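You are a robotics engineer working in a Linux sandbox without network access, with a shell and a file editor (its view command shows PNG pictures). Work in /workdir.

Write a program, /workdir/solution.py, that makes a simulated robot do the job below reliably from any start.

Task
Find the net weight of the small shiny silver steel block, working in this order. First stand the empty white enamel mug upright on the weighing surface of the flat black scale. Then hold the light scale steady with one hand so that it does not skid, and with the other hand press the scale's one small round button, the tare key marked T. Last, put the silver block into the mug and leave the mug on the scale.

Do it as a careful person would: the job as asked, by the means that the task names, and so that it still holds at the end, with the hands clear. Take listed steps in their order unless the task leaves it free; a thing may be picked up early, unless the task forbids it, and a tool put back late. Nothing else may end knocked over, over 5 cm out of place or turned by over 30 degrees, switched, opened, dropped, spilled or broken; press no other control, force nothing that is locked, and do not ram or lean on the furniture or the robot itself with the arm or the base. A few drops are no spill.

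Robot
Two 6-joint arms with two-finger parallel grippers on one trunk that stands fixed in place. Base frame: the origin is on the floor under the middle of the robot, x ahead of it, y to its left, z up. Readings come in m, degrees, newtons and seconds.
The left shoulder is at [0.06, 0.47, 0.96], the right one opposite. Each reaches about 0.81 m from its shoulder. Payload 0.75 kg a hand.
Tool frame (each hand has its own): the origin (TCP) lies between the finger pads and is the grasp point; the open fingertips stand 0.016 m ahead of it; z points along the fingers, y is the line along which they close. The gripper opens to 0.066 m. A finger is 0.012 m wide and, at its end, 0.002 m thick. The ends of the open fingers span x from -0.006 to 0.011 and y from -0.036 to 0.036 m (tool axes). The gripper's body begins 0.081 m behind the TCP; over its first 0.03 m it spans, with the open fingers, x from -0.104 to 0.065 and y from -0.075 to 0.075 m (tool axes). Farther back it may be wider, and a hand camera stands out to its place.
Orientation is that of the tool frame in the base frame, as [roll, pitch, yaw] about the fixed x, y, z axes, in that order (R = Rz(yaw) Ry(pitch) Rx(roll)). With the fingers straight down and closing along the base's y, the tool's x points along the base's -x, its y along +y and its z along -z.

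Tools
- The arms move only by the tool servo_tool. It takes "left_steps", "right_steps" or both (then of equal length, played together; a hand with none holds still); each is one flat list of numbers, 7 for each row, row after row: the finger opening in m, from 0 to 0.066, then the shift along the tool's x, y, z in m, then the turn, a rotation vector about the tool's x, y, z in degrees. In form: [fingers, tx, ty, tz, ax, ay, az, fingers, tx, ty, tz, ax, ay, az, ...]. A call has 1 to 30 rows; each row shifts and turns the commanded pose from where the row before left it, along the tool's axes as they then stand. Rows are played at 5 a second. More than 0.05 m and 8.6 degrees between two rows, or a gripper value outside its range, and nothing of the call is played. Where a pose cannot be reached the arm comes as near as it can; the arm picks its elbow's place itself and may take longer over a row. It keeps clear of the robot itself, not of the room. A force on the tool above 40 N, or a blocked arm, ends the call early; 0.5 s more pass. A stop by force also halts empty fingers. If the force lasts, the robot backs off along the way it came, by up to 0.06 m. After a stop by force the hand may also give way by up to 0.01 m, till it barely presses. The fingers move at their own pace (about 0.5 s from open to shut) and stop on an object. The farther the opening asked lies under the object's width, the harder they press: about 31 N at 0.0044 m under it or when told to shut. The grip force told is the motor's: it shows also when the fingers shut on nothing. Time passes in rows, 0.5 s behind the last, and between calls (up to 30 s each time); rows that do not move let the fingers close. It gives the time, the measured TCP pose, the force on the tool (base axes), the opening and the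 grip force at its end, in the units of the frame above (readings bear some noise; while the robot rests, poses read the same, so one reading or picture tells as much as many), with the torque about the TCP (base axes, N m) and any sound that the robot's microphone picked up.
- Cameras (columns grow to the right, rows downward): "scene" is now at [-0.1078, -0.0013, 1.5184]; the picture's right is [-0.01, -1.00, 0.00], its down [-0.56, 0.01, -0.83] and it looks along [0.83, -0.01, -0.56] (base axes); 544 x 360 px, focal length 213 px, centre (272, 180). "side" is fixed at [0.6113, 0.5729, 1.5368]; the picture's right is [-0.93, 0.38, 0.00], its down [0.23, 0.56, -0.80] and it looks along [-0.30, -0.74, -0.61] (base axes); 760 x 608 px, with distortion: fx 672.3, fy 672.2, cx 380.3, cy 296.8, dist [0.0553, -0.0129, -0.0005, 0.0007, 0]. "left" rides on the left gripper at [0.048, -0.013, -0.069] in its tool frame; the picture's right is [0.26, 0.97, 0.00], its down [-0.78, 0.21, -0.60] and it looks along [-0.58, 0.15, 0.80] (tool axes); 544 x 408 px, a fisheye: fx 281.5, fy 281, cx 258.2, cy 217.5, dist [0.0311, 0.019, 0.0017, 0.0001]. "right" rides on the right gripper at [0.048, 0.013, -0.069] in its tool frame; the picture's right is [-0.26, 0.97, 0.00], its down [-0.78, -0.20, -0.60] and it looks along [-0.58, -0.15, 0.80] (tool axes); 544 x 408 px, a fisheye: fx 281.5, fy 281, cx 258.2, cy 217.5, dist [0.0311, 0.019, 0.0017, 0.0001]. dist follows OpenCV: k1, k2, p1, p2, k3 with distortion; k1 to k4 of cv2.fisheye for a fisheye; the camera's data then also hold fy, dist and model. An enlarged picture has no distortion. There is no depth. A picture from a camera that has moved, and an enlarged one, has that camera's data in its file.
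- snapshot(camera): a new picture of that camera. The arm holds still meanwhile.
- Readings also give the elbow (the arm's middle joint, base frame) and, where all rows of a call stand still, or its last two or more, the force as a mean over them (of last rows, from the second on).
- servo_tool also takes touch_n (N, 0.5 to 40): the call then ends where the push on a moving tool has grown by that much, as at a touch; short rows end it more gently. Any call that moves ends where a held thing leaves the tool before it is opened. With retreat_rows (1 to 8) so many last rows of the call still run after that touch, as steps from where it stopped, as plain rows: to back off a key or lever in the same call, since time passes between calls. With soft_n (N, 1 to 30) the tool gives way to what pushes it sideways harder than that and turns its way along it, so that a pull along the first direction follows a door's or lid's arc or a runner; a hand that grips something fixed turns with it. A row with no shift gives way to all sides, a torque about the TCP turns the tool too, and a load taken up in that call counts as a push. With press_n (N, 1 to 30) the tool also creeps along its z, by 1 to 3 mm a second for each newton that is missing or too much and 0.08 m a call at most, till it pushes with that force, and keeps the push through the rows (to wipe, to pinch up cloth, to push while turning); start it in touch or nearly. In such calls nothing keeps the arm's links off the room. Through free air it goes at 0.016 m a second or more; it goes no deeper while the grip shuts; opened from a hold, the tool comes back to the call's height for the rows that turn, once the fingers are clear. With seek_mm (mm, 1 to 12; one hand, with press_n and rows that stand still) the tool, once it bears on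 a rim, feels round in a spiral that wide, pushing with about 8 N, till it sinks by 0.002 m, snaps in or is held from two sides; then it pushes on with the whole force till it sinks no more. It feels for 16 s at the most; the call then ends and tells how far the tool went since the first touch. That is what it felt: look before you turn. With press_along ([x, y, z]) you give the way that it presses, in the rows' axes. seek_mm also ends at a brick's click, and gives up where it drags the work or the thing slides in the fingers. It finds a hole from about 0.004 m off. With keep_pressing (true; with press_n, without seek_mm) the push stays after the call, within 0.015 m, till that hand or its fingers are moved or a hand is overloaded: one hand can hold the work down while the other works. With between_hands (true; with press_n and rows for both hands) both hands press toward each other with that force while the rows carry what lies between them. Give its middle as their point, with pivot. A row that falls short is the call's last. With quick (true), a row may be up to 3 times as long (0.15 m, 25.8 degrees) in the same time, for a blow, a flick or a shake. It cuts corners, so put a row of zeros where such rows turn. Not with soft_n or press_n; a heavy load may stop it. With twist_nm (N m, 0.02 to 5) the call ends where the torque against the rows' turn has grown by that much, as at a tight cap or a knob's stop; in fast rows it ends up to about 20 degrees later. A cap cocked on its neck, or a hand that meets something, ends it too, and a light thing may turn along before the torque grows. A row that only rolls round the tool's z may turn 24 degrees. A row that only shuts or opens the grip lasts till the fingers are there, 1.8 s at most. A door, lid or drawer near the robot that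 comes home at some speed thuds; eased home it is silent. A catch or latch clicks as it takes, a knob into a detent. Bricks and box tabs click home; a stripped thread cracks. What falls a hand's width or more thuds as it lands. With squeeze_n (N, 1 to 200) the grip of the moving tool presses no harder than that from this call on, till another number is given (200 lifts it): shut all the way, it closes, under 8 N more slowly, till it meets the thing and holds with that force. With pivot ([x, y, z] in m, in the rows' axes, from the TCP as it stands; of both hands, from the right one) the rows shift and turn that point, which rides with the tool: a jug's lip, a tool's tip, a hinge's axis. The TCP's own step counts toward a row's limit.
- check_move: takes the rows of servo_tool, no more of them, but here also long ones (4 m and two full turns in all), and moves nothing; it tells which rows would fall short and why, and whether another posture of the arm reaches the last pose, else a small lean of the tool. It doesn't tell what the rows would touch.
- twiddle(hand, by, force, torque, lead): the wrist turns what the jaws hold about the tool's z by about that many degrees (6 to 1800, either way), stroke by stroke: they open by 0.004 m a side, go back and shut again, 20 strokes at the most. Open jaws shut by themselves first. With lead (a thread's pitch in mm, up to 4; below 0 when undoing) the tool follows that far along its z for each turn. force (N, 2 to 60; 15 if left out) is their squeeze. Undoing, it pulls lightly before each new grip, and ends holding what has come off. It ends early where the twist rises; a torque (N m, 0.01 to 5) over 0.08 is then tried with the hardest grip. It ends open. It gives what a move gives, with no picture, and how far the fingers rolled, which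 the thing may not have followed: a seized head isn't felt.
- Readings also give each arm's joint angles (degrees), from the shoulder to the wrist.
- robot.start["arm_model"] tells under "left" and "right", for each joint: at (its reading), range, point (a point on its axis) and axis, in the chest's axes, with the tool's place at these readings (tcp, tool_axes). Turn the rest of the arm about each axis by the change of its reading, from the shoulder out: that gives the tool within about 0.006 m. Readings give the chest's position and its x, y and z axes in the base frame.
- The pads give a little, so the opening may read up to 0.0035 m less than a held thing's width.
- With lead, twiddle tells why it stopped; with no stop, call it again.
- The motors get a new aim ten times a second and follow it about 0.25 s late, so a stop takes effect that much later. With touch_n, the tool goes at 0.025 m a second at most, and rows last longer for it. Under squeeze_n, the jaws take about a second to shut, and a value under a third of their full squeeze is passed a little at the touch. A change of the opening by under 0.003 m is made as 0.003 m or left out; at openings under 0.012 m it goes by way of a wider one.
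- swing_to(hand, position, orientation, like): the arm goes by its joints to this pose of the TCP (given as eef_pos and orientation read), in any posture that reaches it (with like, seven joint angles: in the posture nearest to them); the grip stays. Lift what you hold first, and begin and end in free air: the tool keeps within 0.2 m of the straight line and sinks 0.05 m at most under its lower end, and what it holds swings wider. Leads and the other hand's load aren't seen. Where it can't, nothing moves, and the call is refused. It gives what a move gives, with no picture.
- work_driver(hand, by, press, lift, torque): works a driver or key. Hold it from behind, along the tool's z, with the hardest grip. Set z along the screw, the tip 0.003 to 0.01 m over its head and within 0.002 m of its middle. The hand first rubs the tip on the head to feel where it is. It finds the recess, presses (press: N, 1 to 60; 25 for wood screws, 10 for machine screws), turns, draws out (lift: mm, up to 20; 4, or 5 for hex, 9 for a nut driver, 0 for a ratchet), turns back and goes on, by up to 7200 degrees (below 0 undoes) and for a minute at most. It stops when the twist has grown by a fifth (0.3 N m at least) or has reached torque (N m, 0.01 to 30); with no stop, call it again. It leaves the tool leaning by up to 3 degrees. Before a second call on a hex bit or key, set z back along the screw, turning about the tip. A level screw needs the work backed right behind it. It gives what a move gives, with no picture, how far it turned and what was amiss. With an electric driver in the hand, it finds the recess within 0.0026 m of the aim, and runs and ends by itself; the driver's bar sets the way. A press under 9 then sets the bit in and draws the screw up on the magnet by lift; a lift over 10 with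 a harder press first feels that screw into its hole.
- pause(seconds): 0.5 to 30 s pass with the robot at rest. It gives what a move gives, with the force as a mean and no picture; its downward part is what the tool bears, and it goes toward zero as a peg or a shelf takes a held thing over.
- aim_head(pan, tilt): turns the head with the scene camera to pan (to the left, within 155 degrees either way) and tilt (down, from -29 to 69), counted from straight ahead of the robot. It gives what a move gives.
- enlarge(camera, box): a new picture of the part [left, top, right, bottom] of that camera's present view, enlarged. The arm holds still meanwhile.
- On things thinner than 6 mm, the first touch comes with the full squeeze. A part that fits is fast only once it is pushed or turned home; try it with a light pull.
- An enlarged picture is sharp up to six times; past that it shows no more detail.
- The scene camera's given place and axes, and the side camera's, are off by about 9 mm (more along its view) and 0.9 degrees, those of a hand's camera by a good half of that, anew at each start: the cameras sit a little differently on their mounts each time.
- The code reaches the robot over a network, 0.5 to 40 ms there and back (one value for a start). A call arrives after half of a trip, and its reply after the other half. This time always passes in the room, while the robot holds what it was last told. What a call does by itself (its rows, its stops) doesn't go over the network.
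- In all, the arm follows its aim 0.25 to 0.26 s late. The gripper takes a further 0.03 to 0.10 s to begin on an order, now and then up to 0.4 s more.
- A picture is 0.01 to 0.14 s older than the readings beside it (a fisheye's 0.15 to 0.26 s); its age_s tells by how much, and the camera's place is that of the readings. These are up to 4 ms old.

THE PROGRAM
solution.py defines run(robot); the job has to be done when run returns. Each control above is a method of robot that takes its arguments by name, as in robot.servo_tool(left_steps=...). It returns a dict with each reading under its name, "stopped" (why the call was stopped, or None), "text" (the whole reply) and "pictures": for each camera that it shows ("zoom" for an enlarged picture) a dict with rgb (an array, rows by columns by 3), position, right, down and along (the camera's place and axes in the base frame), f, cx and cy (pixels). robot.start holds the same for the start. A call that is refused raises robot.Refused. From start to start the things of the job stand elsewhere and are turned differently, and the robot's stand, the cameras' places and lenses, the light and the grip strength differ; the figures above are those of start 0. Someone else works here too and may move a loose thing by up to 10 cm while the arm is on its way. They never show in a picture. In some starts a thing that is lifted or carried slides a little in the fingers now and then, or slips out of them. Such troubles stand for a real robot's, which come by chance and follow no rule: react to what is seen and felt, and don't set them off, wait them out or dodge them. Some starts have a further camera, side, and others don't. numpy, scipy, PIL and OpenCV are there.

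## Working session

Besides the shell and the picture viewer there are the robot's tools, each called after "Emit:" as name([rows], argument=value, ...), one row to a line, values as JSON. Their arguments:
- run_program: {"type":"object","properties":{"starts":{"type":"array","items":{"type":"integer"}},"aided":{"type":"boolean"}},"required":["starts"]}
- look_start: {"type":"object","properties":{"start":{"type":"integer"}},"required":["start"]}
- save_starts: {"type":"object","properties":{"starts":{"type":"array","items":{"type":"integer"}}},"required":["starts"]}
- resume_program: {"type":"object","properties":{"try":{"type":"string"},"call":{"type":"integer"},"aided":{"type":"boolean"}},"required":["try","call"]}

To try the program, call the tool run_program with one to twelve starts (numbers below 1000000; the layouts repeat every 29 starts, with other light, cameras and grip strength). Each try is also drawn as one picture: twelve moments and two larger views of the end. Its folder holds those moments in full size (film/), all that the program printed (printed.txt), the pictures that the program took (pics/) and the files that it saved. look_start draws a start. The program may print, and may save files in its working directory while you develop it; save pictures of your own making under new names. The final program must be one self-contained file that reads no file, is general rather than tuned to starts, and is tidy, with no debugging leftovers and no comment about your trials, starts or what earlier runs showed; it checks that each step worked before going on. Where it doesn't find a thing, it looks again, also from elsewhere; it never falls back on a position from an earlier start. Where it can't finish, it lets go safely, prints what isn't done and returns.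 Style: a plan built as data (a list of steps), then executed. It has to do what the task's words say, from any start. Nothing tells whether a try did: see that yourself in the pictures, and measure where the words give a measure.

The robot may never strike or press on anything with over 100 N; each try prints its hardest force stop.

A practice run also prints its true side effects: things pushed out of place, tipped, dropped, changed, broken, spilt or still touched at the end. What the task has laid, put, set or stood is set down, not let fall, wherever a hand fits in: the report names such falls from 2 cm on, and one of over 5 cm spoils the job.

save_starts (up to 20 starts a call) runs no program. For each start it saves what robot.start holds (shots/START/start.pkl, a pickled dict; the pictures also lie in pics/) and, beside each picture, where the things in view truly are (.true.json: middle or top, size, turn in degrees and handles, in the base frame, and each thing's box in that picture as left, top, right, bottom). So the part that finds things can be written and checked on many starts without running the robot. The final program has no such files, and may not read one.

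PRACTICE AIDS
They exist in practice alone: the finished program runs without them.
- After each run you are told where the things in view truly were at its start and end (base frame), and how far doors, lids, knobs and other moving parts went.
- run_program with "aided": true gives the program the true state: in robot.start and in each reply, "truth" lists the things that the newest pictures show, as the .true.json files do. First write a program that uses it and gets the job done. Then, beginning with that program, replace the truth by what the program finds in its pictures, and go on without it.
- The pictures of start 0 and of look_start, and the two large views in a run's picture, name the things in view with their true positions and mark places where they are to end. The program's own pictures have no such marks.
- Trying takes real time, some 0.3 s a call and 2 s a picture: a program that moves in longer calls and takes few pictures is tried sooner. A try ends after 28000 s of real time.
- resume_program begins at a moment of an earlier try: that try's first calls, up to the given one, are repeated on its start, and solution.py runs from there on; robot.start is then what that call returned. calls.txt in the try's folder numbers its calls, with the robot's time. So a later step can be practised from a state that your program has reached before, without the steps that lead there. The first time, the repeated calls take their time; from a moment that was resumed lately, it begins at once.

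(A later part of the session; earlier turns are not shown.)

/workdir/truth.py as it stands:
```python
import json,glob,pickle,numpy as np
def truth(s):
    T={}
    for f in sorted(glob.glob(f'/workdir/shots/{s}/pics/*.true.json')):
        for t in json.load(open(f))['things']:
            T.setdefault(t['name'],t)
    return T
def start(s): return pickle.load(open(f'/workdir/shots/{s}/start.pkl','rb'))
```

Emit:
run_program(starts=[1036,1037,1038,1039,1040,1041,1042,1043,1044,1045,1046,1047])

```text
start 1036: the program ran to its end; ended at 318 s after 231 calls; force stops 0; side effects: none; picture: runs/041_start1036/film.png
truly, at the start (base frame, m): enamel mug middle [0.345, -0.133, 0.94], turned 134.0 degrees; parts scale pan top [0.498, 0.136, 0.918], turned 73.0 degrees; parts scale middle [0.515, 0.131, 0.909], turned 73.0 degrees; parts scale tare button middle [0.613, 0.158, 0.919], slid to -0.0 (shut 0.0, open 0.002); steel spacer block middle [0.32, 0.136, 0.907], turned -60.0 degrees; finishing rag middle [0.533, 0.314, 0.902], its own corners [[0.613, 0.278, 0.901], [0.609, 0.278, 0.903], [0.46, 0.281, 0.901], [0.457, 0.284, 0.901]], 55% lying open; dial gauge plunger middle [0.55, -0.34, 1.054], slid to -0.0 (shut 0.0, open 0.03); powder coated bracket middle [0.34, 0.5, 0.917], turned 100.0 degrees; tinned lug on a board middle [0.4, -0.42, 0.911], turned -90.0 degrees; paint shaker switch middle [0.654, 0.06, 0.929], turned to -0.0 degrees (shut 0.0, open 50.0); tape drawer middle [0.476, 0.252, 0.765], slid to 0.0 (shut 0.0, open 0.328); dial gauge stand middle [0.563, -0.34, 0.995], turned -90.0 degrees; soldering iron lead middle [0.624, -0.194, 0.906]
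truly, at the end (base frame, m): enamel mug middle [0.47, 0.136, 0.958], turned 153.0 degrees; parts scale pan top [0.498, 0.136, 0.918], turned 73.0 degrees; parts scale middle [0.515, 0.131, 0.909], turned 73.0 degrees; parts scale tare button middle [0.613, 0.158, 0.919], slid to -0.0 (shut 0.0, open 0.002); steel spacer block middle [0.492, 0.122, 0.929], turned -40.0 degrees; powder coated bracket middle [0.34, 0.5, 0.917], turned 100.0 degrees; tinned lug on a board middle [0.4, -0.42, 0.911], turned -90.0 degrees; gummed carburetor middle [0.42, 0.6, 0.926], turned 105.0 degrees; wire splice with sleeve middle [0.4, -0.6, 0.907], turned 100.0 degrees; dial gauge plunger middle [0.55, -0.34, 1.054], slid to -0.0 (shut 0.0, open 0.03); solder spool middle [0.5, -0.453, 0.914], turned -90.0 degrees; dial gauge stand middle [0.563, -0.34, 0.995], turned -90.0 degrees; finishing rag middle [0.533, 0.314, 0.902], its own corners [[0.613, 0.278, 0.901], [0.609, 0.278, 0.903], [0.46, 0.281, 0.901], [0.457, 0.284, 0.901]], 55% lying open
truly, parts that move: parts scale tare button slides from 0 (shut) to 2 (open) mm: -0 at the start, -0 to 0.9 on the way, -0 at the end; dial gauge plunger slides from 0 (shut) to 30 (open) mm: -0 at the start, -0 to -0 on the way, -0 at the end; paint shaker switch turns from 0 (shut) to 50 (open) degrees: -0 at the start, -0 to -0 on the way, -0 at the end; tape drawer slides from 0 (shut) to 328 (open) mm: 0 at the start, 0 to 0 on the way, 0 at the end; paint shaker cradle turns from -40 (shut) to 40 (open) degrees: -40 at the start, -40 to -40 on the way, -40 at the end; screwdriver drawer slides from 0 (shut) to 328 (open) mm: -0 at the start, -0 to -0 on the way, -0 at the end; soldering station dial turns from 0 (shut) to 200 (open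) degrees: 0 at the start, 0 to 0 on the way, 0 at the end; ultrasonic cleaner switch turns from 0 (shut) to 50 (open) degrees: -0 at the start, -0 to -0 on the way, -0 at the end
Trying to hold the scale and press its tare key: the right hand found nothing to press on
Done; the display shows a net weight of 140 g.

start 1037: the program ran to its end; ended at 229 s after 164 calls; force stops 0; side effects: none; picture: runs/041_start1037/film.png
truly, at the start (base frame, m): enamel mug middle [0.396, -0.15, 0.94], turned -138.0 degrees; parts scale pan top [0.43, 0.121, 0.918], turned -88.0 degrees; parts scale middle [0.412, 0.12, 0.909], turned -88.0 degrees; hydraulic shop press middle [-2.18, -0.57, 0.765], turned 90.0 degrees; parts scale tare button middle [0.328, 0.062, 0.919], slid to -0.0 (shut 0.0, open 0.002); steel spacer block middle [0.335, -0.014, 0.907], turned 53.0 degrees; finishing rag middle [0.533, 0.264, 0.902], its own corners [[0.613, 0.228, 0.901], [0.609, 0.228, 0.903], [0.46, 0.231, 0.901], [0.457, 0.234, 0.901]], 55% lying open; dial gauge plunger middle [0.55, -0.39, 1.054], slid to -0.0 (shut 0.0, open 0.03); powder coated bracket middle [0.34, 0.45, 0.917], turned 100.0 degrees
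truly, at the end (base frame, m): enamel mug middle [0.452, 0.113, 0.958], turned -16.0 degrees; parts scale pan top [0.43, 0.121, 0.918], turned -88.0 degrees; parts scale middle [0.412, 0.12, 0.909], turned -88.0 degrees; hydraulic shop press middle [-2.18, -0.57, 0.765], turned 90.0 degrees; parts scale tare button middle [0.328, 0.062, 0.919], slid to -0.0 (shut 0.0, open 0.002); steel spacer block middle [0.444, 0.112, 0.929], turned 140.0 degrees; powder coated bracket middle [0.34, 0.45, 0.917], turned 100.0 degrees; tinned lug on a board middle [0.4, -0.47, 0.911], turned -90.0 degrees; gummed carburetor middle [0.42, 0.55, 0.926], turned 105.0 degrees; dial gauge plunger middle [0.55, -0.39, 1.054], slid to -0.0 (shut 0.0, open 0.03); wire splice with sleeve middle [0.4, -0.65, 0.907], turned 100.0 degrees; solder spool middle [0.5, -0.503, 0.914], turned -90.0 degrees; dial gauge stand middle [0.563, -0.39, 0.995], turned -90.0 degrees; finishing rag middle [0.533, 0.264, 0.902], its own corners [[0.613, 0.228, 0.901], [0.609, 0.228, 0.903], [0.46, 0.231, 0.901], [0.457, 0.234, 0.901]], 55% lying open; rusty coat hook middle [0.4, 0.8, 0.919], turned 110.0 degrees
truly, parts that move: parts scale tare button slides from 0 (shut) to 2 (open) mm: -0 at the start, -0 to 1.3 on the way, -0 at the end; dial gauge plunger slides from 0 (shut) to 30 (open) mm: -0 at the start, -0 to -0 on the way, -0 at the end; paint shaker switch turns from 0 (shut) to 50 (open) degrees: -0 at the start, -0 to -0 on the way, -0 at the end; tape drawer slides from 0 (shut) to 328 (open) mm: 0 at the start, 0 to 0 on the way, 0 at the end; paint shaker cradle turns from -40 (shut) to 40 (open) degrees: -40 at the start, -40 to -40 on the way, -40 at the end; screwdriver drawer slides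 from 0 (shut) to 328 (open) mm: -0 at the start, -0 to -0 on the way, -0 at the end; soldering station dial turns from 0 (shut) to 200 (open) degrees: 0 at the start, 0 to 0 on the way, 0 at the end; ultrasonic cleaner switch turns from 0 (shut) to 50 (open) degrees: -0 at the start, -0 to -0 on the way, -0 at the end
Done; the display shows a net weight of 140 g.

start 1038: the program ran to its end; ended at 377 s after 250 calls; force stops 0; side effects: none; picture: runs/041_start1038/film.png
truly, at the start (base frame, m): enamel mug middle [0.4, -0.243, 0.94], turned -142.0 degrees; parts scale pan top [0.531, 0.067, 0.918], turned -96.0 degrees; parts scale middle [0.513, 0.069, 0.909], turned -96.0 degrees; parts scale tare button middle [0.422, 0.022, 0.919], slid to -0.0 (shut 0.0, open 0.002); steel spacer block middle [0.303, -0.13, 0.907], turned -23.0 degrees; gummed carburetor middle [0.42, 0.5, 0.926], turned 105.0 degrees; powder coated bracket middle [0.34, 0.4, 0.917], turned 100.0 degrees; dial gauge plunger middle [0.55, -0.44, 1.054], slid to -0.0 (shut 0.0, open 0.03); rusty coat hook middle [0.4, 0.75, 0.919], turned 110.0 degrees; soldering iron lead middle [0.624, -0.294, 0.906]; finishing rag middle [0.533, 0.214, 0.902], its own corners [[0.613, 0.178, 0.901], [0.609, 0.178, 0.903], [0.46, 0.181, 0.901], [0.457, 0.184, 0.901]], 55% lying open; tinned lug on a board middle [0.4, -0.52, 0.911], turned -90.0 degrees; dial gauge stand middle [0.563, -0.44, 0.995], turned -90.0 degrees
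truly, at the end (base frame, m): enamel mug middle [0.539, 0.08, 0.958], turned 143.0 degrees; parts scale pan top [0.531, 0.067, 0.918], turned -96.0 degrees; parts scale middle [0.513, 0.069, 0.909], turned -96.0 degrees; parts scale tare button middle [0.422, 0.022, 0.919], slid to -0.0 (shut 0.0, open 0.002); steel spacer block middle [0.546, 0.072, 0.929], turned -5.0 degrees; powder coated bracket middle [0.34, 0.4, 0.917], turned 100.0 degrees; gummed carburetor middle [0.42, 0.5, 0.926], turned 105.0 degrees; tinned lug on a board middle [0.4, -0.52, 0.911], turned -90.0 degrees; dial gauge plunger middle [0.55, -0.44, 1.054], slid to -0.0 (shut 0.0, open 0.03); solder spool middle [0.5, -0.553, 0.914], turned -90.0 degrees; wire splice with sleeve middle [0.4, -0.7, 0.907], turned 100.0 degrees; dial gauge stand middle [0.563, -0.44, 0.995], turned -90.0 degrees; rusty coat hook middle [0.4, 0.75, 0.919], turned 110.0 degrees
truly, parts that move: parts scale tare button slides from 0 (shut) to 2 (open) mm: -0 at the start, -0 to 0.9 on the way, -0 at the end; dial gauge plunger slides from 0 (shut) to 30 (open) mm: -0 at the start, -0 to -0 on the way, -0 at the end; paint shaker switch turns from 0 (shut) to 50 (open) degrees: -0 at the start, -0 to -0 on the way, -0 at the end; tape drawer slides from 0 (shut) to 328 (open) mm: 0 at the start, 0 to 0 on the way, 0 at the end; paint shaker cradle turns from -40 (shut) to 40 (open) degrees: -40 at the start, -40 to -40 on the way, -40 at the end; ultrasonic cleaner switch turns from 0 (shut) to 50 (open) degrees: -0 at the start, -0 to -0 on the way, -0 at the end; screwdriver drawer slides from 0 (shut) to 328 (open) mm: -0 at the start, -0 to -0 on the way, -0 at the end; soldering station dial turns from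 0 (shut) to 200 (open) degrees: 0 at the start, 0 to 0 on the way, 0 at the end
Trying to put the block into the mug: the left arm was stopped: stopped in row 5 (left hand): the held thing left the tool; the commanded pose is now the measured one
Trying to put the block into the mug: the block is not where it was
Trying to put the block into the mug: the block is not where it was
Done; the display shows a net weight of 140 g.

start 1039: the program ran to its end; ended at 301 s after 227 calls; force stops 0; side effects: none; picture: runs/041_start1039/film.png
truly, at the start (base frame, m): enamel mug middle [0.506, -0.138, 0.94], turned -115.0 degrees; parts scale pan top [0.617, 0.098, 0.918], turned -114.0 degrees; parts scale middle [0.6, 0.105, 0.909], turned -114.0 degrees; parts scale tare button middle [0.499, 0.089, 0.919], slid to -0.0 (shut 0.0, open 0.002); steel spacer block middle [0.396, 0.096, 0.907], turned 175.0 degrees; tinned lug on a board middle [0.5, -0.37, 0.911], turned -90.0 degrees; dial gauge plunger middle [0.65, -0.29, 1.054], slid to -0.0 (shut 0.0, open 0.03)
truly, at the end (base frame, m): enamel mug middle [0.613, 0.096, 0.958], turned -77.0 degrees; parts scale pan top [0.617, 0.098, 0.918], turned -114.0 degrees; parts scale middle [0.6, 0.105, 0.909], turned -114.0 degrees; parts scale tare button middle [0.499, 0.089, 0.919], slid to -0.0 (shut 0.0, open 0.002); steel spacer block middle [0.623, 0.101, 0.943], turned -32.0 degrees; powder coated bracket middle [0.44, 0.55, 0.917], turned 100.0 degrees; wire splice with sleeve middle [0.5, -0.55, 0.907], turned 100.0 degrees; tinned lug on a board middle [0.5, -0.37, 0.911], turned -90.0 degrees; gummed carburetor middle [0.52, 0.65, 0.926], turned 105.0 degrees; solder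 spool middle [0.6, -0.403, 0.914], turned -90.0 degrees; dial gauge plunger middle [0.65, -0.29, 1.054], slid to -0.0 (shut 0.0, open 0.03)
truly, parts that move: parts scale tare button slides from 0 (shut) to 2 (open) mm: -0 at the start, -0 to 2 on the way, -0 at the end; dial gauge plunger slides from 0 (shut) to 30 (open) mm: -0 at the start, -0 to -0 on the way, -0 at the end; paint shaker switch turns from 0 (shut) to 50 (open) degrees: -0 at the start, -0 to -0 on the way, -0 at the end; screwdriver drawer slides from 0 (shut) to 328 (open) mm: -0 at the start, -0 to -0 on the way, -0 at the end; soldering station dial turns from 0 (shut) to 200 (open) degrees: 0 at the start, 0 to 0 on the way, 0 at the end; tape drawer slides from 0 (shut) to 328 (open) mm: 0 at the start, 0 to 0 on the way, 0 at the end; paint shaker cradle turns from -40 (shut) to 40 (open) degrees: -40 at the start, -40 to -40 on the way, -40 at the end; ultrasonic cleaner switch turns from 0 (shut) to 50 (open) degrees: -0 at the start, -0 to -0 on the way, -0 at the end
Trying to stand the mug on the scale: the mug is not where it was
Done; the display shows a net weight of 140 g.

start 1040: the program ran to its end; ended at 261 s after 197 calls; force stops 0; side effects: none; picture: runs/041_start1040/film.png
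truly, at the start (base frame, m): enamel mug middle [0.463, -0.072, 0.94], turned -11.0 degrees; parts scale pan top [0.607, 0.127, 0.918], turned 180.0 degrees; parts scale middle [0.607, 0.145, 0.909], turned 180.0 degrees; hydraulic shop press middle [-2.13, -0.52, 0.765], turned 90.0 degrees; parts scale tare button middle [0.552, 0.231, 0.919], slid to -0.0 (shut 0.0, open 0.002); steel spacer block middle [0.418, 0.086, 0.907], turned 156.0 degrees; tinned lug on a board middle [0.45, -0.42, 0.911], turned -90.0 degrees; wire splice with sleeve middle [0.45, -0.6, 0.907], turned 100.0 degrees; dial gauge plunger middle [0.6, -0.34, 1.054], slid to -0.0 (shut 0.0, open 0.03); solder spool middle [0.55, -0.453, 0.914], turned -90.0 degrees; dial gauge stand middle [0.613, -0.34, 0.995], turned -90.0 degrees; powder coated bracket middle [0.39, 0.5, 0.917], turned 100.0 degrees; finishing rag middle [0.583, 0.314, 0.902], its own corners [[0.663, 0.278, 0.901], [0.659, 0.278, 0.903], [0.51, 0.281, 0.901], [0.507, 0.284, 0.901]], 55% lying open
truly, at the end (base frame, m): enamel mug middle [0.621, 0.116, 0.958], turned -7.0 degrees; parts scale pan top [0.607, 0.128, 0.918], turned 180.0 degrees; parts scale middle [0.607, 0.146, 0.909], turned 180.0 degrees; hydraulic shop press middle [-2.13, -0.52, 0.765], turned 90.0 degrees; parts scale tare button middle [0.553, 0.232, 0.919], slid to -0.0 (shut 0.0, open 0.002); steel spacer block middle [0.619, 0.104, 0.942], turned -43.0 degrees; powder coated bracket middle [0.39, 0.5, 0.917], turned 100.0 degrees; tinned lug on a board middle [0.45, -0.42, 0.911], turned -90.0 degrees; gummed carburetor middle [0.47, 0.6, 0.926], turned 105.0 degrees; wire splice with sleeve middle [0.45, -0.6, 0.907], turned 100.0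 degrees; dial gauge plunger middle [0.6, -0.34, 1.054], slid to -0.0 (shut 0.0, open 0.03); solder spool middle [0.55, -0.453, 0.914], turned -90.0 degrees; finishing rag middle [0.583, 0.314, 0.902], its own corners [[0.663, 0.278, 0.901], [0.659, 0.278, 0.903], [0.51, 0.281, 0.901], [0.507, 0.284, 0.901]], 55% lying open; dial gauge stand middle [0.613, -0.34, 0.995], turned -90.0 degrees
truly, parts that move: parts scale tare button slides from 0 (shut) to 2 (open) mm: -0 at the start, -0 to 2 on the way, -0 at the end; dial gauge plunger slides from 0 (shut) to 30 (open) mm: -0 at the start, -0 to -0 on the way, -0 at the end; paint shaker switch turns from 0 (shut) to 50 (open) degrees: -0 at the start, -0 to -0 on the way, -0 at the end; ultrasonic cleaner switch turns from 0 (shut) to 50 (open) degrees: -0 at the start, -0 to -0 on the way, -0 at the end; paint shaker cradle turns from -40 (shut) to 40 (open) degrees: -40 at the start, -40 to -40 on the way, -40 at the end; tape drawer slides from 0 (shut) to 328 (open) mm: 0 at the start, 0 to 0 on the way, 0 at the end; screwdriver drawer slides from 0 (shut) to 328 (open) mm: -0 at the start, -0 to -0 on the way, -0 at the end; soldering station dial turns from 0 (shut) to 200 (open) degrees: 0 at the start, 0 to 0 on the way, 0 at the end
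Trying to hold the scale and press its tare key: the mug has been moved
Done; the display shows a net weight of 140 g.

start 1041: the program ran to its end; ended at 257 s after 182 calls; force stops 0; side effects: none; picture: runs/041_start1041/film.png
truly, at the start (base frame, m): enamel mug middle [0.384, -0.086, 0.94], turned -14.0 degrees; parts scale pan top [0.496, 0.104, 0.918], turned 86.0 degrees; parts scale middle [0.514, 0.103, 0.909], turned 86.0 degrees; parts scale tare button middle [0.604, 0.152, 0.919], slid to -0.0 (shut 0.0, open 0.002); steel spacer block middle [0.315, 0.171, 0.907], turned -144.0 degrees; tinned lug on a board middle [0.4, -0.42, 0.911], turned -90.0 degrees; dial gauge plunger middle [0.55, -0.34, 1.054], slid to -0.0 (shut 0.0, open 0.03); wire splice with sleeve middle [0.4, -0.6, 0.907], turned 100.0 degrees; solder spool middle [0.5, -0.453, 0.914], turned -90.0 degrees; dial gauge stand middle [0.563, -0.34, 0.995], turned -90.0 degrees; finishing rag middle [0.533, 0.314, 0.902], its own corners [[0.613, 0.278, 0.901], [0.609, 0.278, 0.903], [0.46, 0.281, 0.901], [0.457, 0.284, 0.901]], 55% lying open; powder coated bracket middle [0.34, 0.5, 0.917], turned 100.0 degrees; tape drawer middle [0.476, 0.252, 0.765], slid to 0.0 (shut 0.0, open 0.328)
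truly, at the end (base frame, m): enamel mug middle [0.515, 0.109, 0.958], turned -41.0 degrees; parts scale pan top [0.496, 0.104, 0.918], turned 86.0 degrees; parts scale middle [0.514, 0.103, 0.909], turned 86.0 degrees; parts scale tare button middle [0.604, 0.152, 0.919], slid to -0.0 (shut 0.0, open 0.002); steel spacer block middle [0.515, 0.107, 0.942], turned -43.0 degrees; powder coated bracket middle [0.34, 0.5, 0.917], turned 100.0 degrees; tinned lug on a board middle [0.4, -0.42, 0.911], turned -90.0 degrees; gummed carburetor middle [0.42, 0.6, 0.926], turned 105.0 degrees; wire splice with sleeve middle [0.4, -0.6, 0.907], turned 100.0 degrees; dial gauge plunger middle [0.55, -0.34, 1.054], slid to -0.0 (shut 0.0, open 0.03); solder spool middle [0.5, -0.453, 0.914], turned -90.0 degrees; dial gauge stand middle [0.563, -0.34, 0.995], turned -90.0 degrees; finishing rag middle [0.533, 0.314, 0.902], its own corners [[0.613, 0.278, 0.901], [0.609, 0.278, 0.903], [0.46, 0.281, 0.901], [0.457, 0.284, 0.901]], 55% lying open
truly, parts that move: parts scale tare button slides from 0 (shut) to 2 (open) mm: -0 at the start, -0 to 2 on the way, -0 at the end; dial gauge plunger slides from 0 (shut) to 30 (open) mm: -0 at the start, -0 to -0 on the way, -0 at the end; tape drawer slides from 0 (shut) to 328 (open) mm: 0 at the start, 0 to 0 on the way, 0 at the end; paint shaker switch turns from 0 (shut) to 50 (open) degrees: -0 at the start, -0 to -0 on the way, -0 at the end; paint shaker cradle turns from -40 (shut) to 40 (open) degrees: -40 at the start, -40 to -40 on the way, -40 at the end; ultrasonic cleaner switch turns from 0 (shut) to 50 (open) degrees: -0 at the start, -0 to -0 on the way, -0 at the end; screwdriver drawer slides from 0 (shut) to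 328 (open) mm: -0 at the start, -0 to -0 on the way, -0 at the end; soldering station dial turns from 0 (shut) to 200 (open) degrees: 0 at the start, 0 to 0 on the way, 0 at the end
Trying to hold the scale and press its tare key: the mug has been moved
Done; the display shows a net weight of 140 g.

start 1042: the program ran to its end; ended at 318 s after 227 calls; force stops 0; side effects: none; picture: runs/041_start1042/film.png
truly, at the start (base frame, m): enamel mug middle [0.391, -0.147, 0.94], turned 148.0 degrees; parts scale pan top [0.472, 0.091, 0.918], turned 67.0 degrees; parts scale middle [0.489, 0.084, 0.909], turned 67.0 degrees; parts scale tare button middle [0.59, 0.101, 0.919], slid to -0.0 (shut 0.0, open 0.002); steel spacer block middle [0.324, 0.03, 0.907], turned 83.0 degrees; dial gauge plunger middle [0.55, -0.39, 1.054], slid to -0.0 (shut 0.0, open 0.03); finishing rag middle [0.533, 0.264, 0.902], its own corners [[0.613, 0.228, 0.901], [0.609, 0.228, 0.903], [0.46, 0.231, 0.901], [0.457, 0.234, 0.901]], 55% lying open
truly, at the end (base frame, m): enamel mug middle [0.449, 0.078, 0.958], turned -125.0 degrees; parts scale pan top [0.473, 0.091, 0.918], turned 67.0 degrees; parts scale middle [0.489, 0.084, 0.909], turned 67.0 degrees; parts scale tare button middle [0.59, 0.101, 0.919], slid to -0.0 (shut 0.0, open 0.002); steel spacer block middle [0.461, 0.085, 0.937], turned -130.0 degrees; powder coated bracket middle [0.34, 0.45, 0.917], turned 100.0 degrees; tinned lug on a board middle [0.4, -0.47, 0.911], turned -90.0 degrees; gummed carburetor middle [0.42, 0.55, 0.926], turned 105.0 degrees; dial gauge plunger middle [0.55, -0.39, 1.054], slid to -0.0 (shut 0.0, open 0.03); wire splice with sleeve middle [0.4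, -0.65, 0.907], turned 100.0 degrees; solder spool middle [0.5, -0.503, 0.914], turned -90.0 degrees; dial gauge stand middle [0.563, -0.39, 0.995], turned -90.0 degrees; finishing rag middle [0.533, 0.264, 0.902], its own corners [[0.613, 0.228, 0.901], [0.609, 0.228, 0.903], [0.46, 0.231, 0.901], [0.457, 0.234, 0.901]], 55% lying open; rusty coat hook middle [0.4, 0.8, 0.919], turned 110.0 degrees
truly, parts that move: parts scale tare button slides from 0 (shut) to 2 (open) mm: -0 at the start, -0 to 2 on the way, -0 at the end; dial gauge plunger slides from 0 (shut) to 30 (open) mm: -0 at the start, -0 to -0 on the way, -0 at the end; paint shaker switch turns from 0 (shut) to 50 (open) degrees: -0 at the start, -0 to -0 on the way, -0 at the end; paint shaker cradle turns from -40 (shut) to 40 (open) degrees: -40 at the start, -40 to -40 on the way, -40 at the end; tape drawer slides from 0 (shut) to 328 (open) mm: 0 at the start, 0 to 0 on the way, 0 at the end; screwdriver drawer slides from 0 (shut) to 328 (open) mm: -0 at the start, -0 to -0 on the way, -0 at the end; soldering station dial turns from 0 (shut) to 200 (open) degrees: 0 at the start, 0 to 0 on the way, 0 at the end; ultrasonic cleaner switch turns from 0 (shut) to 50 (open) degrees: -0 at the start, -0 to -0 on the way, -0 at the end
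Trying to stand the mug on the scale: the left arm was stopped: stopped in row 6 (left hand): the held thing left the tool; the commanded pose is now the measured one
Done; the display shows a net weight of 140 g.

start 1043: the program ran to its end; ended at 269 s after 196 calls; force stops 0; side effects: none; picture: runs/041_start1043/film.png
truly, at the start (base frame, m): enamel mug middle [0.359, -0.006, 0.94], turned -103.0 degrees; parts scale pan top [0.538, 0.29, 0.918], turned 2.0 degrees; parts scale middle [0.539, 0.272, 0.909], turned 2.0 degrees; hydraulic shop press middle [-2.18, -0.37, 0.765], turned 90.0 degrees; parts scale tare button middle [0.598, 0.188, 0.919], slid to -0.0 (shut 0.0, open 0.002); steel spacer block middle [0.333, 0.326, 0.907], turned 22.0 degrees; wire splice with sleeve middle [0.4, -0.45, 0.907], turned 100.0 degrees; tapper spindle middle [0.46, -0.71, 1.06], slid to 0.0 (shut 0.0, open 0.012); tinned lug on a board middle [0.4, -0.27, 0.911], turned -90.0 degrees; tapper crank middle [0.46, -0.769, 1.151], turned to 0.0 degrees (shut 0.0, open 4320.0); solder spool middle [0.5, -0.303, 0.914], turned -90.0 degrees; dial gauge plunger middle [0.55, -0.19, 1.054], slid to -0.0 (shut 0.0, open 0.03); finishing rag middle [0.533, 0.464, 0.902], its own corners [[0.613, 0.428, 0.901], [0.609, 0.428, 0.903], [0.46, 0.431, 0.901], [0.457, 0.434, 0.901]], 55% lying open; powder coated bracket middle [0.34, 0.65, 0.917], turned 100.0 degrees; marker drawer middle [0.476, -0.548, 0.765], slid to 0.0 (shut 0.0, open 0.328); paint shaker switch middle [0.654, 0.21, 0.929], turned to -0.0 degrees (shut 0.0, open 50.0)
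truly, at the end (base frame, m): enamel mug middle [0.527, 0.269, 0.958], turned -124.0 degrees; parts scale pan top [0.54, 0.261, 0.918], turned 2.0 degrees; parts scale middle [0.541, 0.243, 0.909], turned 2.0 degrees; hydraulic shop press middle [-2.18, -0.37, 0.765], turned 90.0 degrees; parts scale tare button middle [0.599, 0.158, 0.919], slid to -0.0 (shut 0.0, open 0.002); steel spacer block middle [0.539, 0.282, 0.929], turned -23.0 degrees; wire splice with sleeve middle [0.4, -0.45, 0.907], turned 100.0 degrees; powder coated bracket middle [0.34, 0.65, 0.917], turned 100.0 degrees; tinned lug on a board middle [0.4, -0.27, 0.911], turned -90.0 degrees; finishing rag middle [0.533, 0.464, 0.902], its own corners [[0.613, 0.428, 0.901], [0.609, 0.428, 0.903], [0.46, 0.431, 0.901], [0.457, 0.434, 0.901]], 55% lying open; gummed carburetor middle [0.42, 0.75, 0.926], turned 105.0 degrees; solder spool middle [0.5, -0.303, 0.914], turned -90.0 degrees; dial gauge plunger middle [0.55, -0.19, 1.054], slid to -0.0 (shut 0.0, open 0.03)
truly, parts that move: parts scale tare button slides from 0 (shut) to 2 (open) mm: -0 at the start, -0 to 1.1 on the way, -0 at the end; tapper spindle slides from 0 (shut) to 12 (open) mm: 0 at the start, 0 to 0 on the way, 0 at the end; tapper crank turns from 0 (shut) to 4320 (open) degrees: 0 at the start, 0 to 0 on the way, 0 at the end; dial gauge plunger slides from 0 (shut) to 30 (open) mm: -0 at the start, -0 to -0 on the way, -0 at the end; marker drawer slides from 0 (shut) to 328 (open) mm: 0 at the start, 0 to 0 on the way, 0 at the end; paint shaker switch turns from 0 (shut) to 50 (open) degrees: -0 at the start, -0 to -0 on the way, -0 at the end; paint shaker cradle turns from -40 (shut) to 40 (open) degrees: -40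 at the start, -40 to -40 on the way, -40 at the end; ultrasonic cleaner switch turns from 0 (shut) to 50 (open) degrees: -0 at the start, -0 to -0 on the way, -0 at the end
Done; the display shows a net weight of 140 g.

start 1044: the program ran to its end; ended at 238 s after 174 calls; force stops 0; side effects: none; picture: runs/041_start1044/film.png
truly, at the start (base frame, m): enamel mug middle [0.449, -0.153, 0.94], turned -136.0 degrees; parts scale pan top [0.532, 0.12, 0.918], turned -103.0 degrees; parts scale middle [0.515, 0.124, 0.909], turned -103.0 degrees; parts scale tare button middle [0.419, 0.09, 0.919], slid to -0.0 (shut 0.0, open 0.002); steel spacer block middle [0.351, 0.02, 0.907], turned -100.0 degrees; dial gauge plunger middle [0.6, -0.34, 1.054], slid to -0.0 (shut 0.0, open 0.03)
truly, at the end (base frame, m): enamel mug middle [0.545, 0.107, 0.958], turned -86.0 degrees; parts scale pan top [0.533, 0.12, 0.918], turned -103.0 degrees; parts scale middle [0.515, 0.124, 0.909], turned -103.0 degrees; parts scale tare button middle [0.419, 0.09, 0.919], slid to -0.0 (shut 0.0, open 0.002); steel spacer block middle [0.558, 0.124, 0.942], turned 176.0 degrees; powder coated bracket middle [0.39, 0.5, 0.917], turned 100.0 degrees; tinned lug on a board middle [0.45, -0.42, 0.911], turned -90.0 degrees; gummed carburetor middle [0.47, 0.6, 0.926], turned 105.0 degrees; wire splice with sleeve middle [0.45, -0.6, 0.907], turned 100.0 degrees; dial gauge plunger middle [0.6, -0.34, 1.054], slid to -0.0 (shut 0.0, open 0.03); solder spool middle [0.55, -0.452, 0.914], turned -90.0 degrees; finishing rag middle [0.583, 0.314, 0.902], its own corners [[0.663, 0.279, 0.901], [0.659, 0.279, 0.903], [0.51, 0.281, 0.901], [0.507, 0.284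, 0.901]], 55% lying open; dial gauge stand middle [0.613, -0.34, 0.995], turned -90.0 degrees
truly, parts that move: parts scale tare button slides from 0 (shut) to 2 (open) mm: -0 at the start, -0 to 1.9 on the way, -0 at the end; dial gauge plunger slides from 0 (shut) to 30 (open) mm: -0 at the start, -0 to -0 on the way, -0 at the end; paint shaker switch turns from 0 (shut) to 50 (open) degrees: -0 at the start, -0 to -0 on the way, -0 at the end; tape drawer slides from 0 (shut) to 328 (open) mm: 0 at the start, 0 to 0 on the way, 0 at the end; paint shaker cradle turns from -40 (shut) to 40 (open) degrees: -40 at the start, -40 to -40 on the way, -40 at the end; screwdriver drawer slides from 0 (shut) to 328 (open) mm: -0 at the start, -0 to -0 on the way, -0 at the end; soldering station dial turns from 0 (shut) to 200 (open) degrees: 0 at the start, 0 to 0 on the way, 0 at the end; ultrasonic cleaner switch turns from 0 (shut) to 50 (open) degrees: -0 at the start, -0 to -0 on the way, -0 at the end
Done; the display shows a net weight of 140 g.

start 1045: the program ran to its end; ended at 259 s after 182 calls; force stops 1, the hardest at 40 N; side effects: none; picture: runs/041_start1045/film.png
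truly, at the start (base frame, m): enamel mug middle [0.344, -0.073, 0.94], turned -110.0 degrees; parts scale pan top [0.528, 0.196, 0.918], turned -25.0 degrees; parts scale middle [0.52, 0.18, 0.909], turned -25.0 degrees; hydraulic shop press middle [-2.18, -0.47, 0.765], turned 90.0 degrees; parts scale tare button middle [0.534, 0.079, 0.919], slid to -0.0 (shut 0.0, open 0.002); steel spacer block middle [0.356, 0.212, 0.907], turned -150.0 degrees; wire splice with sleeve middle [0.4, -0.55, 0.907], turned 100.0 degrees; tinned lug on a board middle [0.4, -0.37, 0.911], turned -90.0 degrees; dial gauge plunger middle [0.55, -0.29, 1.054], slid to -0.0 (shut 0.0, open 0.03); solder spool middle [0.5, -0.403, 0.914], turned -90.0 degrees; dial gauge stand middle [0.563, -0.29, 0.995], turned -90.0 degrees; tapper spindle middle [0.46, -0.81, 1.06], slid to 0.0 (shut 0.0, open 0.012); finishing rag middle [0.533, 0.364, 0.902], its own corners [[0.613, 0.328, 0.901], [0.609, 0.328, 0.903], [0.46, 0.331, 0.901], [0.457, 0.334, 0.901]], 55% lying open; powder coated bracket middle [0.34, 0.55, 0.917], turned 100.0 degrees; tapper crank middle [0.46, -0.869, 1.151], turned to 0.0 degrees (shut 0.0, open 4320.0)
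truly, at the end (base frame, m): enamel mug middle [0.538, 0.216, 0.958], turned -12.0 degrees; parts scale pan top [0.527, 0.196, 0.918], turned -25.0 degrees; parts scale middle [0.52, 0.18, 0.909], turned -25.0 degrees; hydraulic shop press middle [-2.18, -0.47, 0.765], turned 90.0 degrees; parts scale tare button middle [0.534, 0.078, 0.919], slid to -0.0 (shut 0.0, open 0.002); steel spacer block middle [0.524, 0.219, 0.929], turned -47.0 degrees; powder coated bracket middle [0.34, 0.55, 0.917], turned 100.0 degrees; wire splice with sleeve middle [0.4, -0.55, 0.907], turned 100.0 degrees; tinned lug on a board middle [0.4, -0.37, 0.911], turned -90.0 degrees; gummed carburetor middle [0.42, 0.65, 0.926], turned 105.0 degrees; solder spool middle [0.5, -0.403, 0.914], turned -90.0 degrees; dial gauge plunger middle [0.55, -0.29, 1.054], slid to -0.0 (shut 0.0, open 0.03); finishing rag middle [0.532, 0.363, 0.902], its own corners [[0.613, 0.328, 0.901], [0.609, 0.329, 0.903], [0.452, 0.333, 0.902], [0.457, 0.331, 0.901]], 55% lying open; tapper spindle middle [0.46, -0.81, 1.06], slid to 0.0 (shut 0.0, open 0.012); dial gauge stand middle [0.563, -0.29, 0.995], turned -90.0 degrees
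truly, parts that move: parts scale tare button slides from 0 (shut) to 2 (open) mm: -0 at the start, -0 to 1.1 on the way, -0 at the end; dial gauge plunger slides from 0 (shut) to 30 (open) mm: -0 at the start, -0 to -0 on the way, -0 at the end; tapper spindle slides from 0 (shut) to 12 (open) mm: 0 at the start, 0 to 0 on the way, 0 at the end; tapper crank turns from 0 (shut) to 4320 (open) degrees: 0 at the start, 0 to 0 on the way, 0 at the end; paint shaker switch turns from 0 (shut) to 50 (open) degrees: -0 at the start, -0 to -0 on the way, -0 at the end; paint shaker cradle turns from -40 (shut) to 40 (open) degrees: -40 at the start, -40 to -40 on the way, -40 at the end; ultrasonic cleaner switch turns from 0 (shut) to 50 (open) degrees: -0 at the start, -0 to -0 on the way, -0 at the end; tape drawer slides from 0 (shut) to 328 (open) mm: 0 at the start, 0 to 0 on the way, 0 at the end
Trying to stand the mug on the scale: the mug is not where it was
Done; the display shows a net weight of 140 g.

start 1046: the program ran to its end; ended at 176 s after 135 calls; force stops 0; side effects: none; picture: runs/041_start1046/film.png
truly, at the start (base frame, m): enamel mug middle [0.33, -0.127, 0.94], turned 172.0 degrees; parts scale pan top [0.535, 0.074, 0.918], turned 7.0 degrees; parts scale middle [0.537, 0.056, 0.909], turned 7.0 degrees; hydraulic shop press middle [-2.18, -0.57, 0.765], turned 90.0 degrees; parts scale tare button middle [0.603, -0.022, 0.919], slid to -0.0 (shut 0.0, open 0.002); steel spacer block middle [0.306, -0.042, 0.907], turned 83.0 degrees; finishing rag middle [0.533, 0.264, 0.902], its own corners [[0.613, 0.228, 0.901], [0.609, 0.228, 0.903], [0.46, 0.231, 0.901], [0.457, 0.234, 0.901]], 55% lying open; dial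 gauge plunger middle [0.55, -0.39, 1.054], slid to -0.0 (shut 0.0, open 0.03); powder coated bracket middle [0.34, 0.45, 0.917], turned 100.0 degrees
truly, at the end (base frame, m): enamel mug middle [0.528, 0.065, 0.958], turned -146.0 degrees; parts scale pan top [0.535, 0.074, 0.918], turned 8.0 degrees; parts scale middle [0.537, 0.056, 0.909], turned 8.0 degrees; hydraulic shop press middle [-2.18, -0.57, 0.765], turned 90.0 degrees; parts scale tare button middle [0.603, -0.022, 0.919], slid to -0.0 (shut 0.0, open 0.002); steel spacer block middle [0.534, 0.083, 0.929], turned 152.0 degrees; powder coated bracket middle [0.34, 0.45, 0.917], turned 100.0 degrees; tinned lug on a board middle [0.4, -0.47, 0.911], turned -90.0 degrees; gummed carburetor middle [0.42, 0.55, 0.926], turned 105.0 degrees; dial gauge plunger middle [0.55, -0.39, 1.054], slid to -0.0 (shut 0.0, open 0.03); wire splice with sleeve middle [0.4, -0.65, 0.907], turned 100.0 degrees; solder spool middle [0.5, -0.503, 0.914], turned -90.0 degrees; dial gauge stand middle [0.563, -0.39, 0.995], turned -90.0 degrees; finishing rag middle [0.533, 0.264, 0.902], its own corners [[0.613, 0.228, 0.901], [0.609, 0.228, 0.903], [0.46, 0.231, 0.901], [0.457, 0.234, 0.901]], 55% lying open; rusty coat hook middle [0.4, 0.8, 0.919], turned 110.0 degrees
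truly, parts that move: parts scale tare button slides from 0 (shut) to 2 (open) mm: -0 at the start, -0 to 1.4 on the way, -0 at the end; dial gauge plunger slides from 0 (shut) to 30 (open) mm: -0 at the start, -0 to -0 on the way, -0 at the end; paint shaker switch turns from 0 (shut) to 50 (open) degrees: -0 at the start, -0 to -0 on the way, -0 at the end; paint shaker cradle turns from -40 (shut) to 40 (open) degrees: -40 at the start, -40 to -40 on the way, -40 at the end; ultrasonic cleaner switch turns from 0 (shut) to 50 (open) degrees: -0 at the start, -0 to -0 on the way, -0 at the end; tape drawer slides from 0 (shut) to 328 (open) mm: 0 at the start, 0 to 0 on the way, 0 at the end; screwdriver drawer slides from 0 (shut) to 328 (open) mm: -0 at the start, -0 to -0 on the way, -0 at the end; soldering station dial turns from 0 (shut) to 200 (open) degrees: 0 at the start, 0 to 0 on the way, 0 at the end
Done; the display shows a net weight of 140 g.

start 1047: the program ran to its end; ended at 431 s after 280 calls; force stops 0; side effects: none; picture: runs/041_start1047/film.png
truly, at the start (base frame, m): enamel mug middle [0.408, -0.115, 0.94], turned 177.0 degrees; parts scale pan top [0.493, 0.069, 0.918], turned 134.0 degrees; parts scale middle [0.506, 0.082, 0.909], turned 134.0 degrees; parts scale tare button middle [0.529, 0.181, 0.919], slid to -0.0 (shut 0.0, open 0.002); steel spacer block middle [0.332, -0.003, 0.907], turned 16.0 degrees; tinned lug on a board middle [0.4, -0.47, 0.911], turned -90.0 degrees; dial gauge plunger middle [0.55, -0.39, 1.054], slid to -0.0 (shut 0.0, open 0.03); solder spool middle [0.5, -0.503, 0.914], turned -90.0 degrees; wire splice with sleeve middle [0.4, -0.65, 0.907], turned 100.0 degrees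; dial gauge stand middle [0.563, -0.39, 0.995], turned -90.0 degrees; finishing rag middle [0.533, 0.264, 0.902], its own corners [[0.613, 0.228, 0.901], [0.609, 0.228, 0.903], [0.46, 0.231, 0.901], [0.457, 0.234, 0.901]], 55% lying open; powder coated bracket middle [0.34, 0.45, 0.917], turned 100.0 degrees
truly, at the end (base frame, m): enamel mug middle [0.507, 0.055, 0.958], turned 6.0 degrees; parts scale pan top [0.496, 0.072, 0.918], turned 136.0 degrees; parts scale middle [0.508, 0.084, 0.909], turned 136.0 degrees; parts scale tare button middle [0.529, 0.184, 0.919], slid to -0.0 (shut 0.0, open 0.002); steel spacer block middle [0.5, 0.039, 0.942], turned 128.0 degrees; powder coated bracket middle [0.34, 0.45, 0.917], turned 100.0 degrees; tinned lug on a board middle [0.4, -0.47, 0.911], turned -90.0 degrees; gummed carburetor middle [0.42, 0.55, 0.926], turned 105.0 degrees; dial gauge plunger middle [0.55, -0.39, 1.054], slid to -0.0 (shut 0.0, open 0.03); wire splice with sleeve middle [0.4, -0.65, 0.907], turned 100.0 degrees; solder spool middle [0.5, -0.503, 0.914], turned -90.0 degrees; dial gauge stand middle [0.563, -0.39, 0.995], turned -90.0 degrees; finishing rag middle [0.533, 0.264, 0.902], its own corners [[0.613, 0.228, 0.901], [0.609, 0.228, 0.903], [0.46, 0.231, 0.901], [0.457, 0.234, 0.901]], 55% lying open; rusty coat hook middle [0.4, 0.8, 0.919], turned 110.0 degrees
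truly, parts that move: parts scale tare button slides from 0 (shut) to 2 (open) mm: -0 at the start, -0 to 1 on the way, -0 at the end; dial gauge plunger slides from 0 (shut) to 30 (open) mm: -0 at the start, -0 to -0 on the way, -0 at the end; paint shaker switch turns from 0 (shut) to 50 (open) degrees: -0 at the start, -0 to -0 on the way, -0 at the end; paint shaker cradle turns from -40 (shut) to 40 (open) degrees: -40 at the start, -40 to -40 on the way, -40 at the end; tape drawer slides from 0 (shut) to 328 (open) mm: 0 at the start, 0 to 0 on the way, 0 at the end; screwdriver drawer slides from 0 (shut) to 328 (open) mm: -0 at the start, -0 to -0 on the way, -0 at the end; soldering station dial turns from 0 (shut) to 200 (open) degrees: 0 at the start, 0 to 0 on the way, 0 at the end; ultrasonic cleaner switch turns from 0 (shut) to 50 (open) degrees: -0 at the start, -0 to -0 on the way, -0 at the end
Trying to stand the mug on the scale: the mug is not where it was
Trying to stand the mug on the scale: the mug is not well in the fingers
Trying to stand the mug on the scale: the right arm was stopped: stopped in row 1 (right hand): the held thing left the tool; the commanded pose is now the measured one
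Trying to put the block into the mug: the block is not where it was
Trying to put the block into the mug: the left arm was stopped: stopped in row 5 (left hand): the held thing left the tool; the commanded pose is now the measured one
Trying to put the block into the mug: the block is not where it was
Trying to put the block into the mug: the block is not where it was
Trying to put the block into the mug: the block is not where it was
Done; the display shows a net weight of 140 g.
```

```bash
cd /workdir; cat mont.py; cat t16.py; for r in 1047 1038; do ls runs/041_start$r/pics/*.png | xargs -n1 basename | sed 's/.png//' | tr '\n' ' '; echo; done
```

```text
import sys
from PIL import Image, ImageDraw
def mont(files,out,cols=3,scale=1,labels=None):
    ims=[Image.open(f).convert('RGB') if isinstance(f,str) else Image.fromarray(f) for f in files]
    if scale!=1: ims=[im.resize((int(im.width*scale),int(im.height*scale)),Image.LANCZOS) for im in ims]
    w=max(i.width for i in ims); h=max(i.height for i in ims)
    W=Image.new('RGB',(w*min(cols,len(ims)),h*((len(ims)+cols-1)//cols)))
    for i,im in enumerate(ims):
        l=labels[i] if labels else (files[i].split('/')[-1] if isinstance(files[i],str) else str(i))
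        ImageDraw.Draw(im).text((4,4),str(l),fill=(255,255,0),stroke_width=1,stroke_fill=(0,0,0))
        W.paste(im,(w*(i%cols),h*(i//cols)))
    W.save(out)
if __name__=='__main__': mont(sys.argv[3:],sys.argv[1],int(sys.argv[2]))
import sys,json,numpy as np,cv2
import lib; from lib import *
from rp import pic
from truth import start
class R: start=start(0)
def setup(run,n):
    job=Job.__new__(Job); job.bench=b=Bench(); job.poor_looks=[]; job.arms=[Arm(R,s) for s in SHOULDERS]
    p=pic(run,'%03d_zoom'%int(n)); v=View(p,camera_of(p))
    job.find_scale(v,WORK_MIDDLE,WORK_SPAN); job.find_mug(v,WORK_MIDDLE,WORK_SPAN)
    b.map_clutter(b.masked(v,'scale','mug')); job.find_block_on_bench(v,WORK_MIDDLE,WORK_SPAN)
    return job
if __name__=='__main__':
  for n in sys.argv[2:]:
    job=setup(sys.argv[1],n); b=job.bench; L,Rt=job.arms
    print(n,{k:(P.p*1e3).round() for k,P in b.poses.items()})
    print('  direct',[round(plan_mug_to_pan(b,a).cost,1) for a in job.arms],'grips',[len(usable_grips(b,a,'mug').cost) for a in job.arms])
    m=plan_hand_over(b,Rt,'mug',L); print('  relay %.1f'%m.cost,end=' ')
    if m.cost<np.inf:
        b.poses['mug']=b.poses['scale']*m.goal*m.grip.inverse(); print((b.poses['mug'].p*1e3).round(),'d',apart(b.poses['mug'].p,L.shoulder).round(3),'then %.1f'%plan_mug_to_pan(b,L).cost)
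000_left 000_right 000_scene 000_side 004_scene 005_zoom 010_right 015_right 020_right 026_zoom 031_right 036_right 041_right 059_zoom 064_right 069_right 074_right 086_zoom 098_zoom 103_right 113_left 122_right 123_zoom 127_right 128_zoom 138_left 139_zoom 142_left 143_zoom 167_zoom 168_zoom 169_zoom 174_left 178_left 184_zoom 189_left 193_left 198_left 199_zoom 212_zoom 213_zoom 217_left 222_left 227_left 232_zoom 233_zoom 238_left 242_left 247_left 251_left 257_zoom 258_zoom 262_left 267_left 271_left 276_zoom 277_zoom 282_left 286_left 290_left 295_left 296_zoom 306_left 319_zoom 320_zoom 
000_left 000_right 000_scene 000_side 004_scene 005_zoom 010_right 015_right 020_right 033_zoom 052_left 057_left 062_left 075_zoom 087_zoom 092_right 098_left 103_left 104_zoom 107_left 108_zoom 125_right 126_zoom 129_right 130_zoom 154_zoom 155_zoom 156_zoom 161_left 165_left 170_left 171_zoom 184_zoom 185_zoom 190_left 196_left 201_zoom 202_zoom 207_left 212_left 218_zoom 219_zoom 223_left 228_left 232_left 241_right 250_left 254_left 260_left 261_zoom 273_left 285_zoom 286_zoom 
```

View /workdir/runs/041_start1047/film.png

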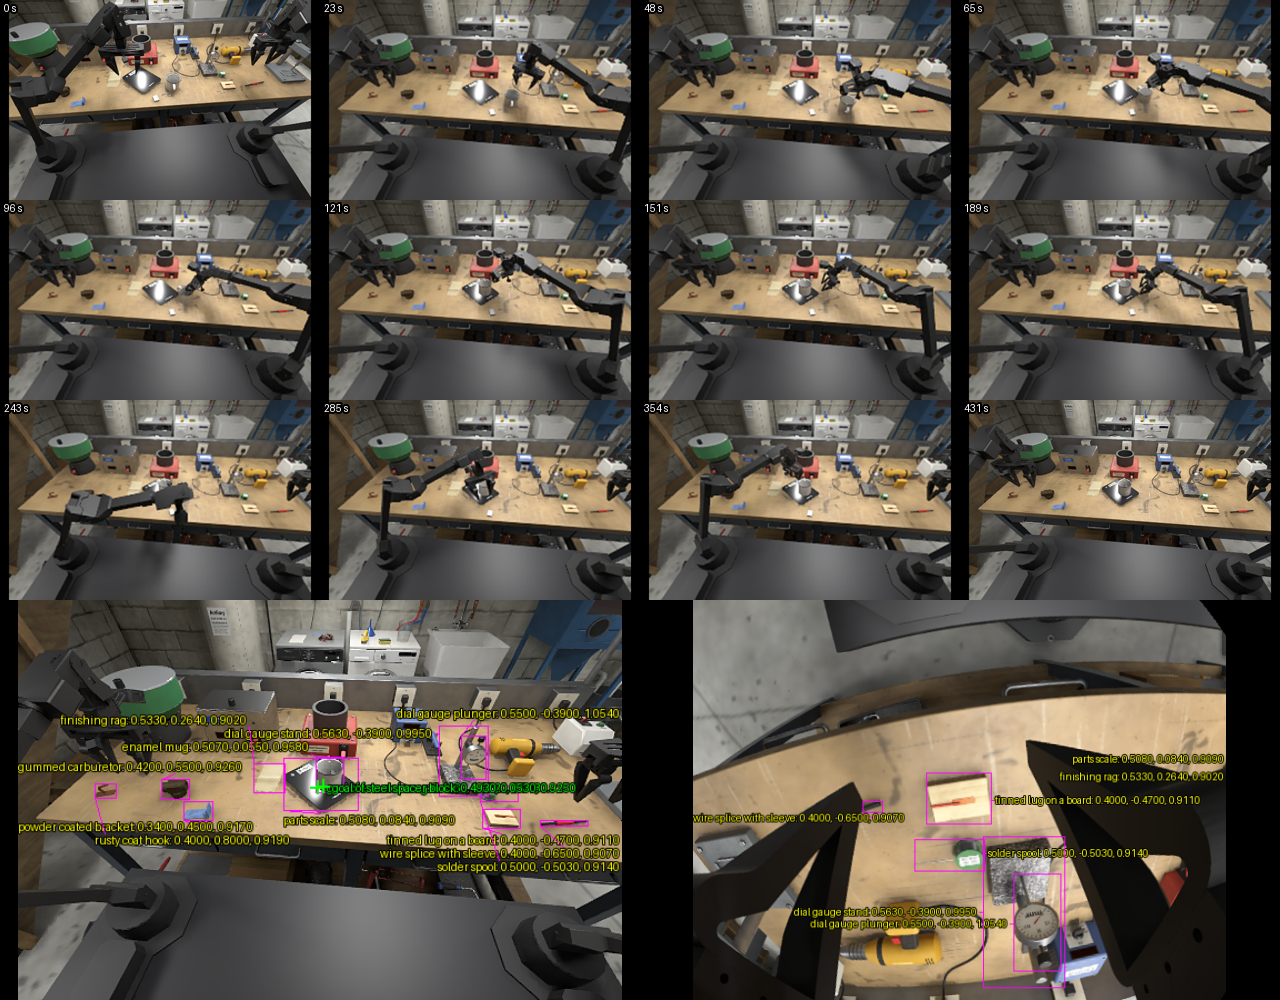

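```bash
cd /workdir; P=runs/041_start1047/pics; python mont.py /tmp/m.png 3 $P/212_zoom.png $P/222_left.png $P/227_left.png $P/232_zoom.png $P/238_left.png $P/247_left.png $P/251_left.png $P/271_left.png $P/290_left.png; P=runs/041_start1038/pics; python mont.py /tmp/m2.png 3 $P/184_zoom.png $P/196_left.png $P/212_left.png $P/223_left.png $P/228_left.png $P/232_left.png $P/241_right.png $P/254_left.png $P/260_left.png
```

```text
(no output)
```

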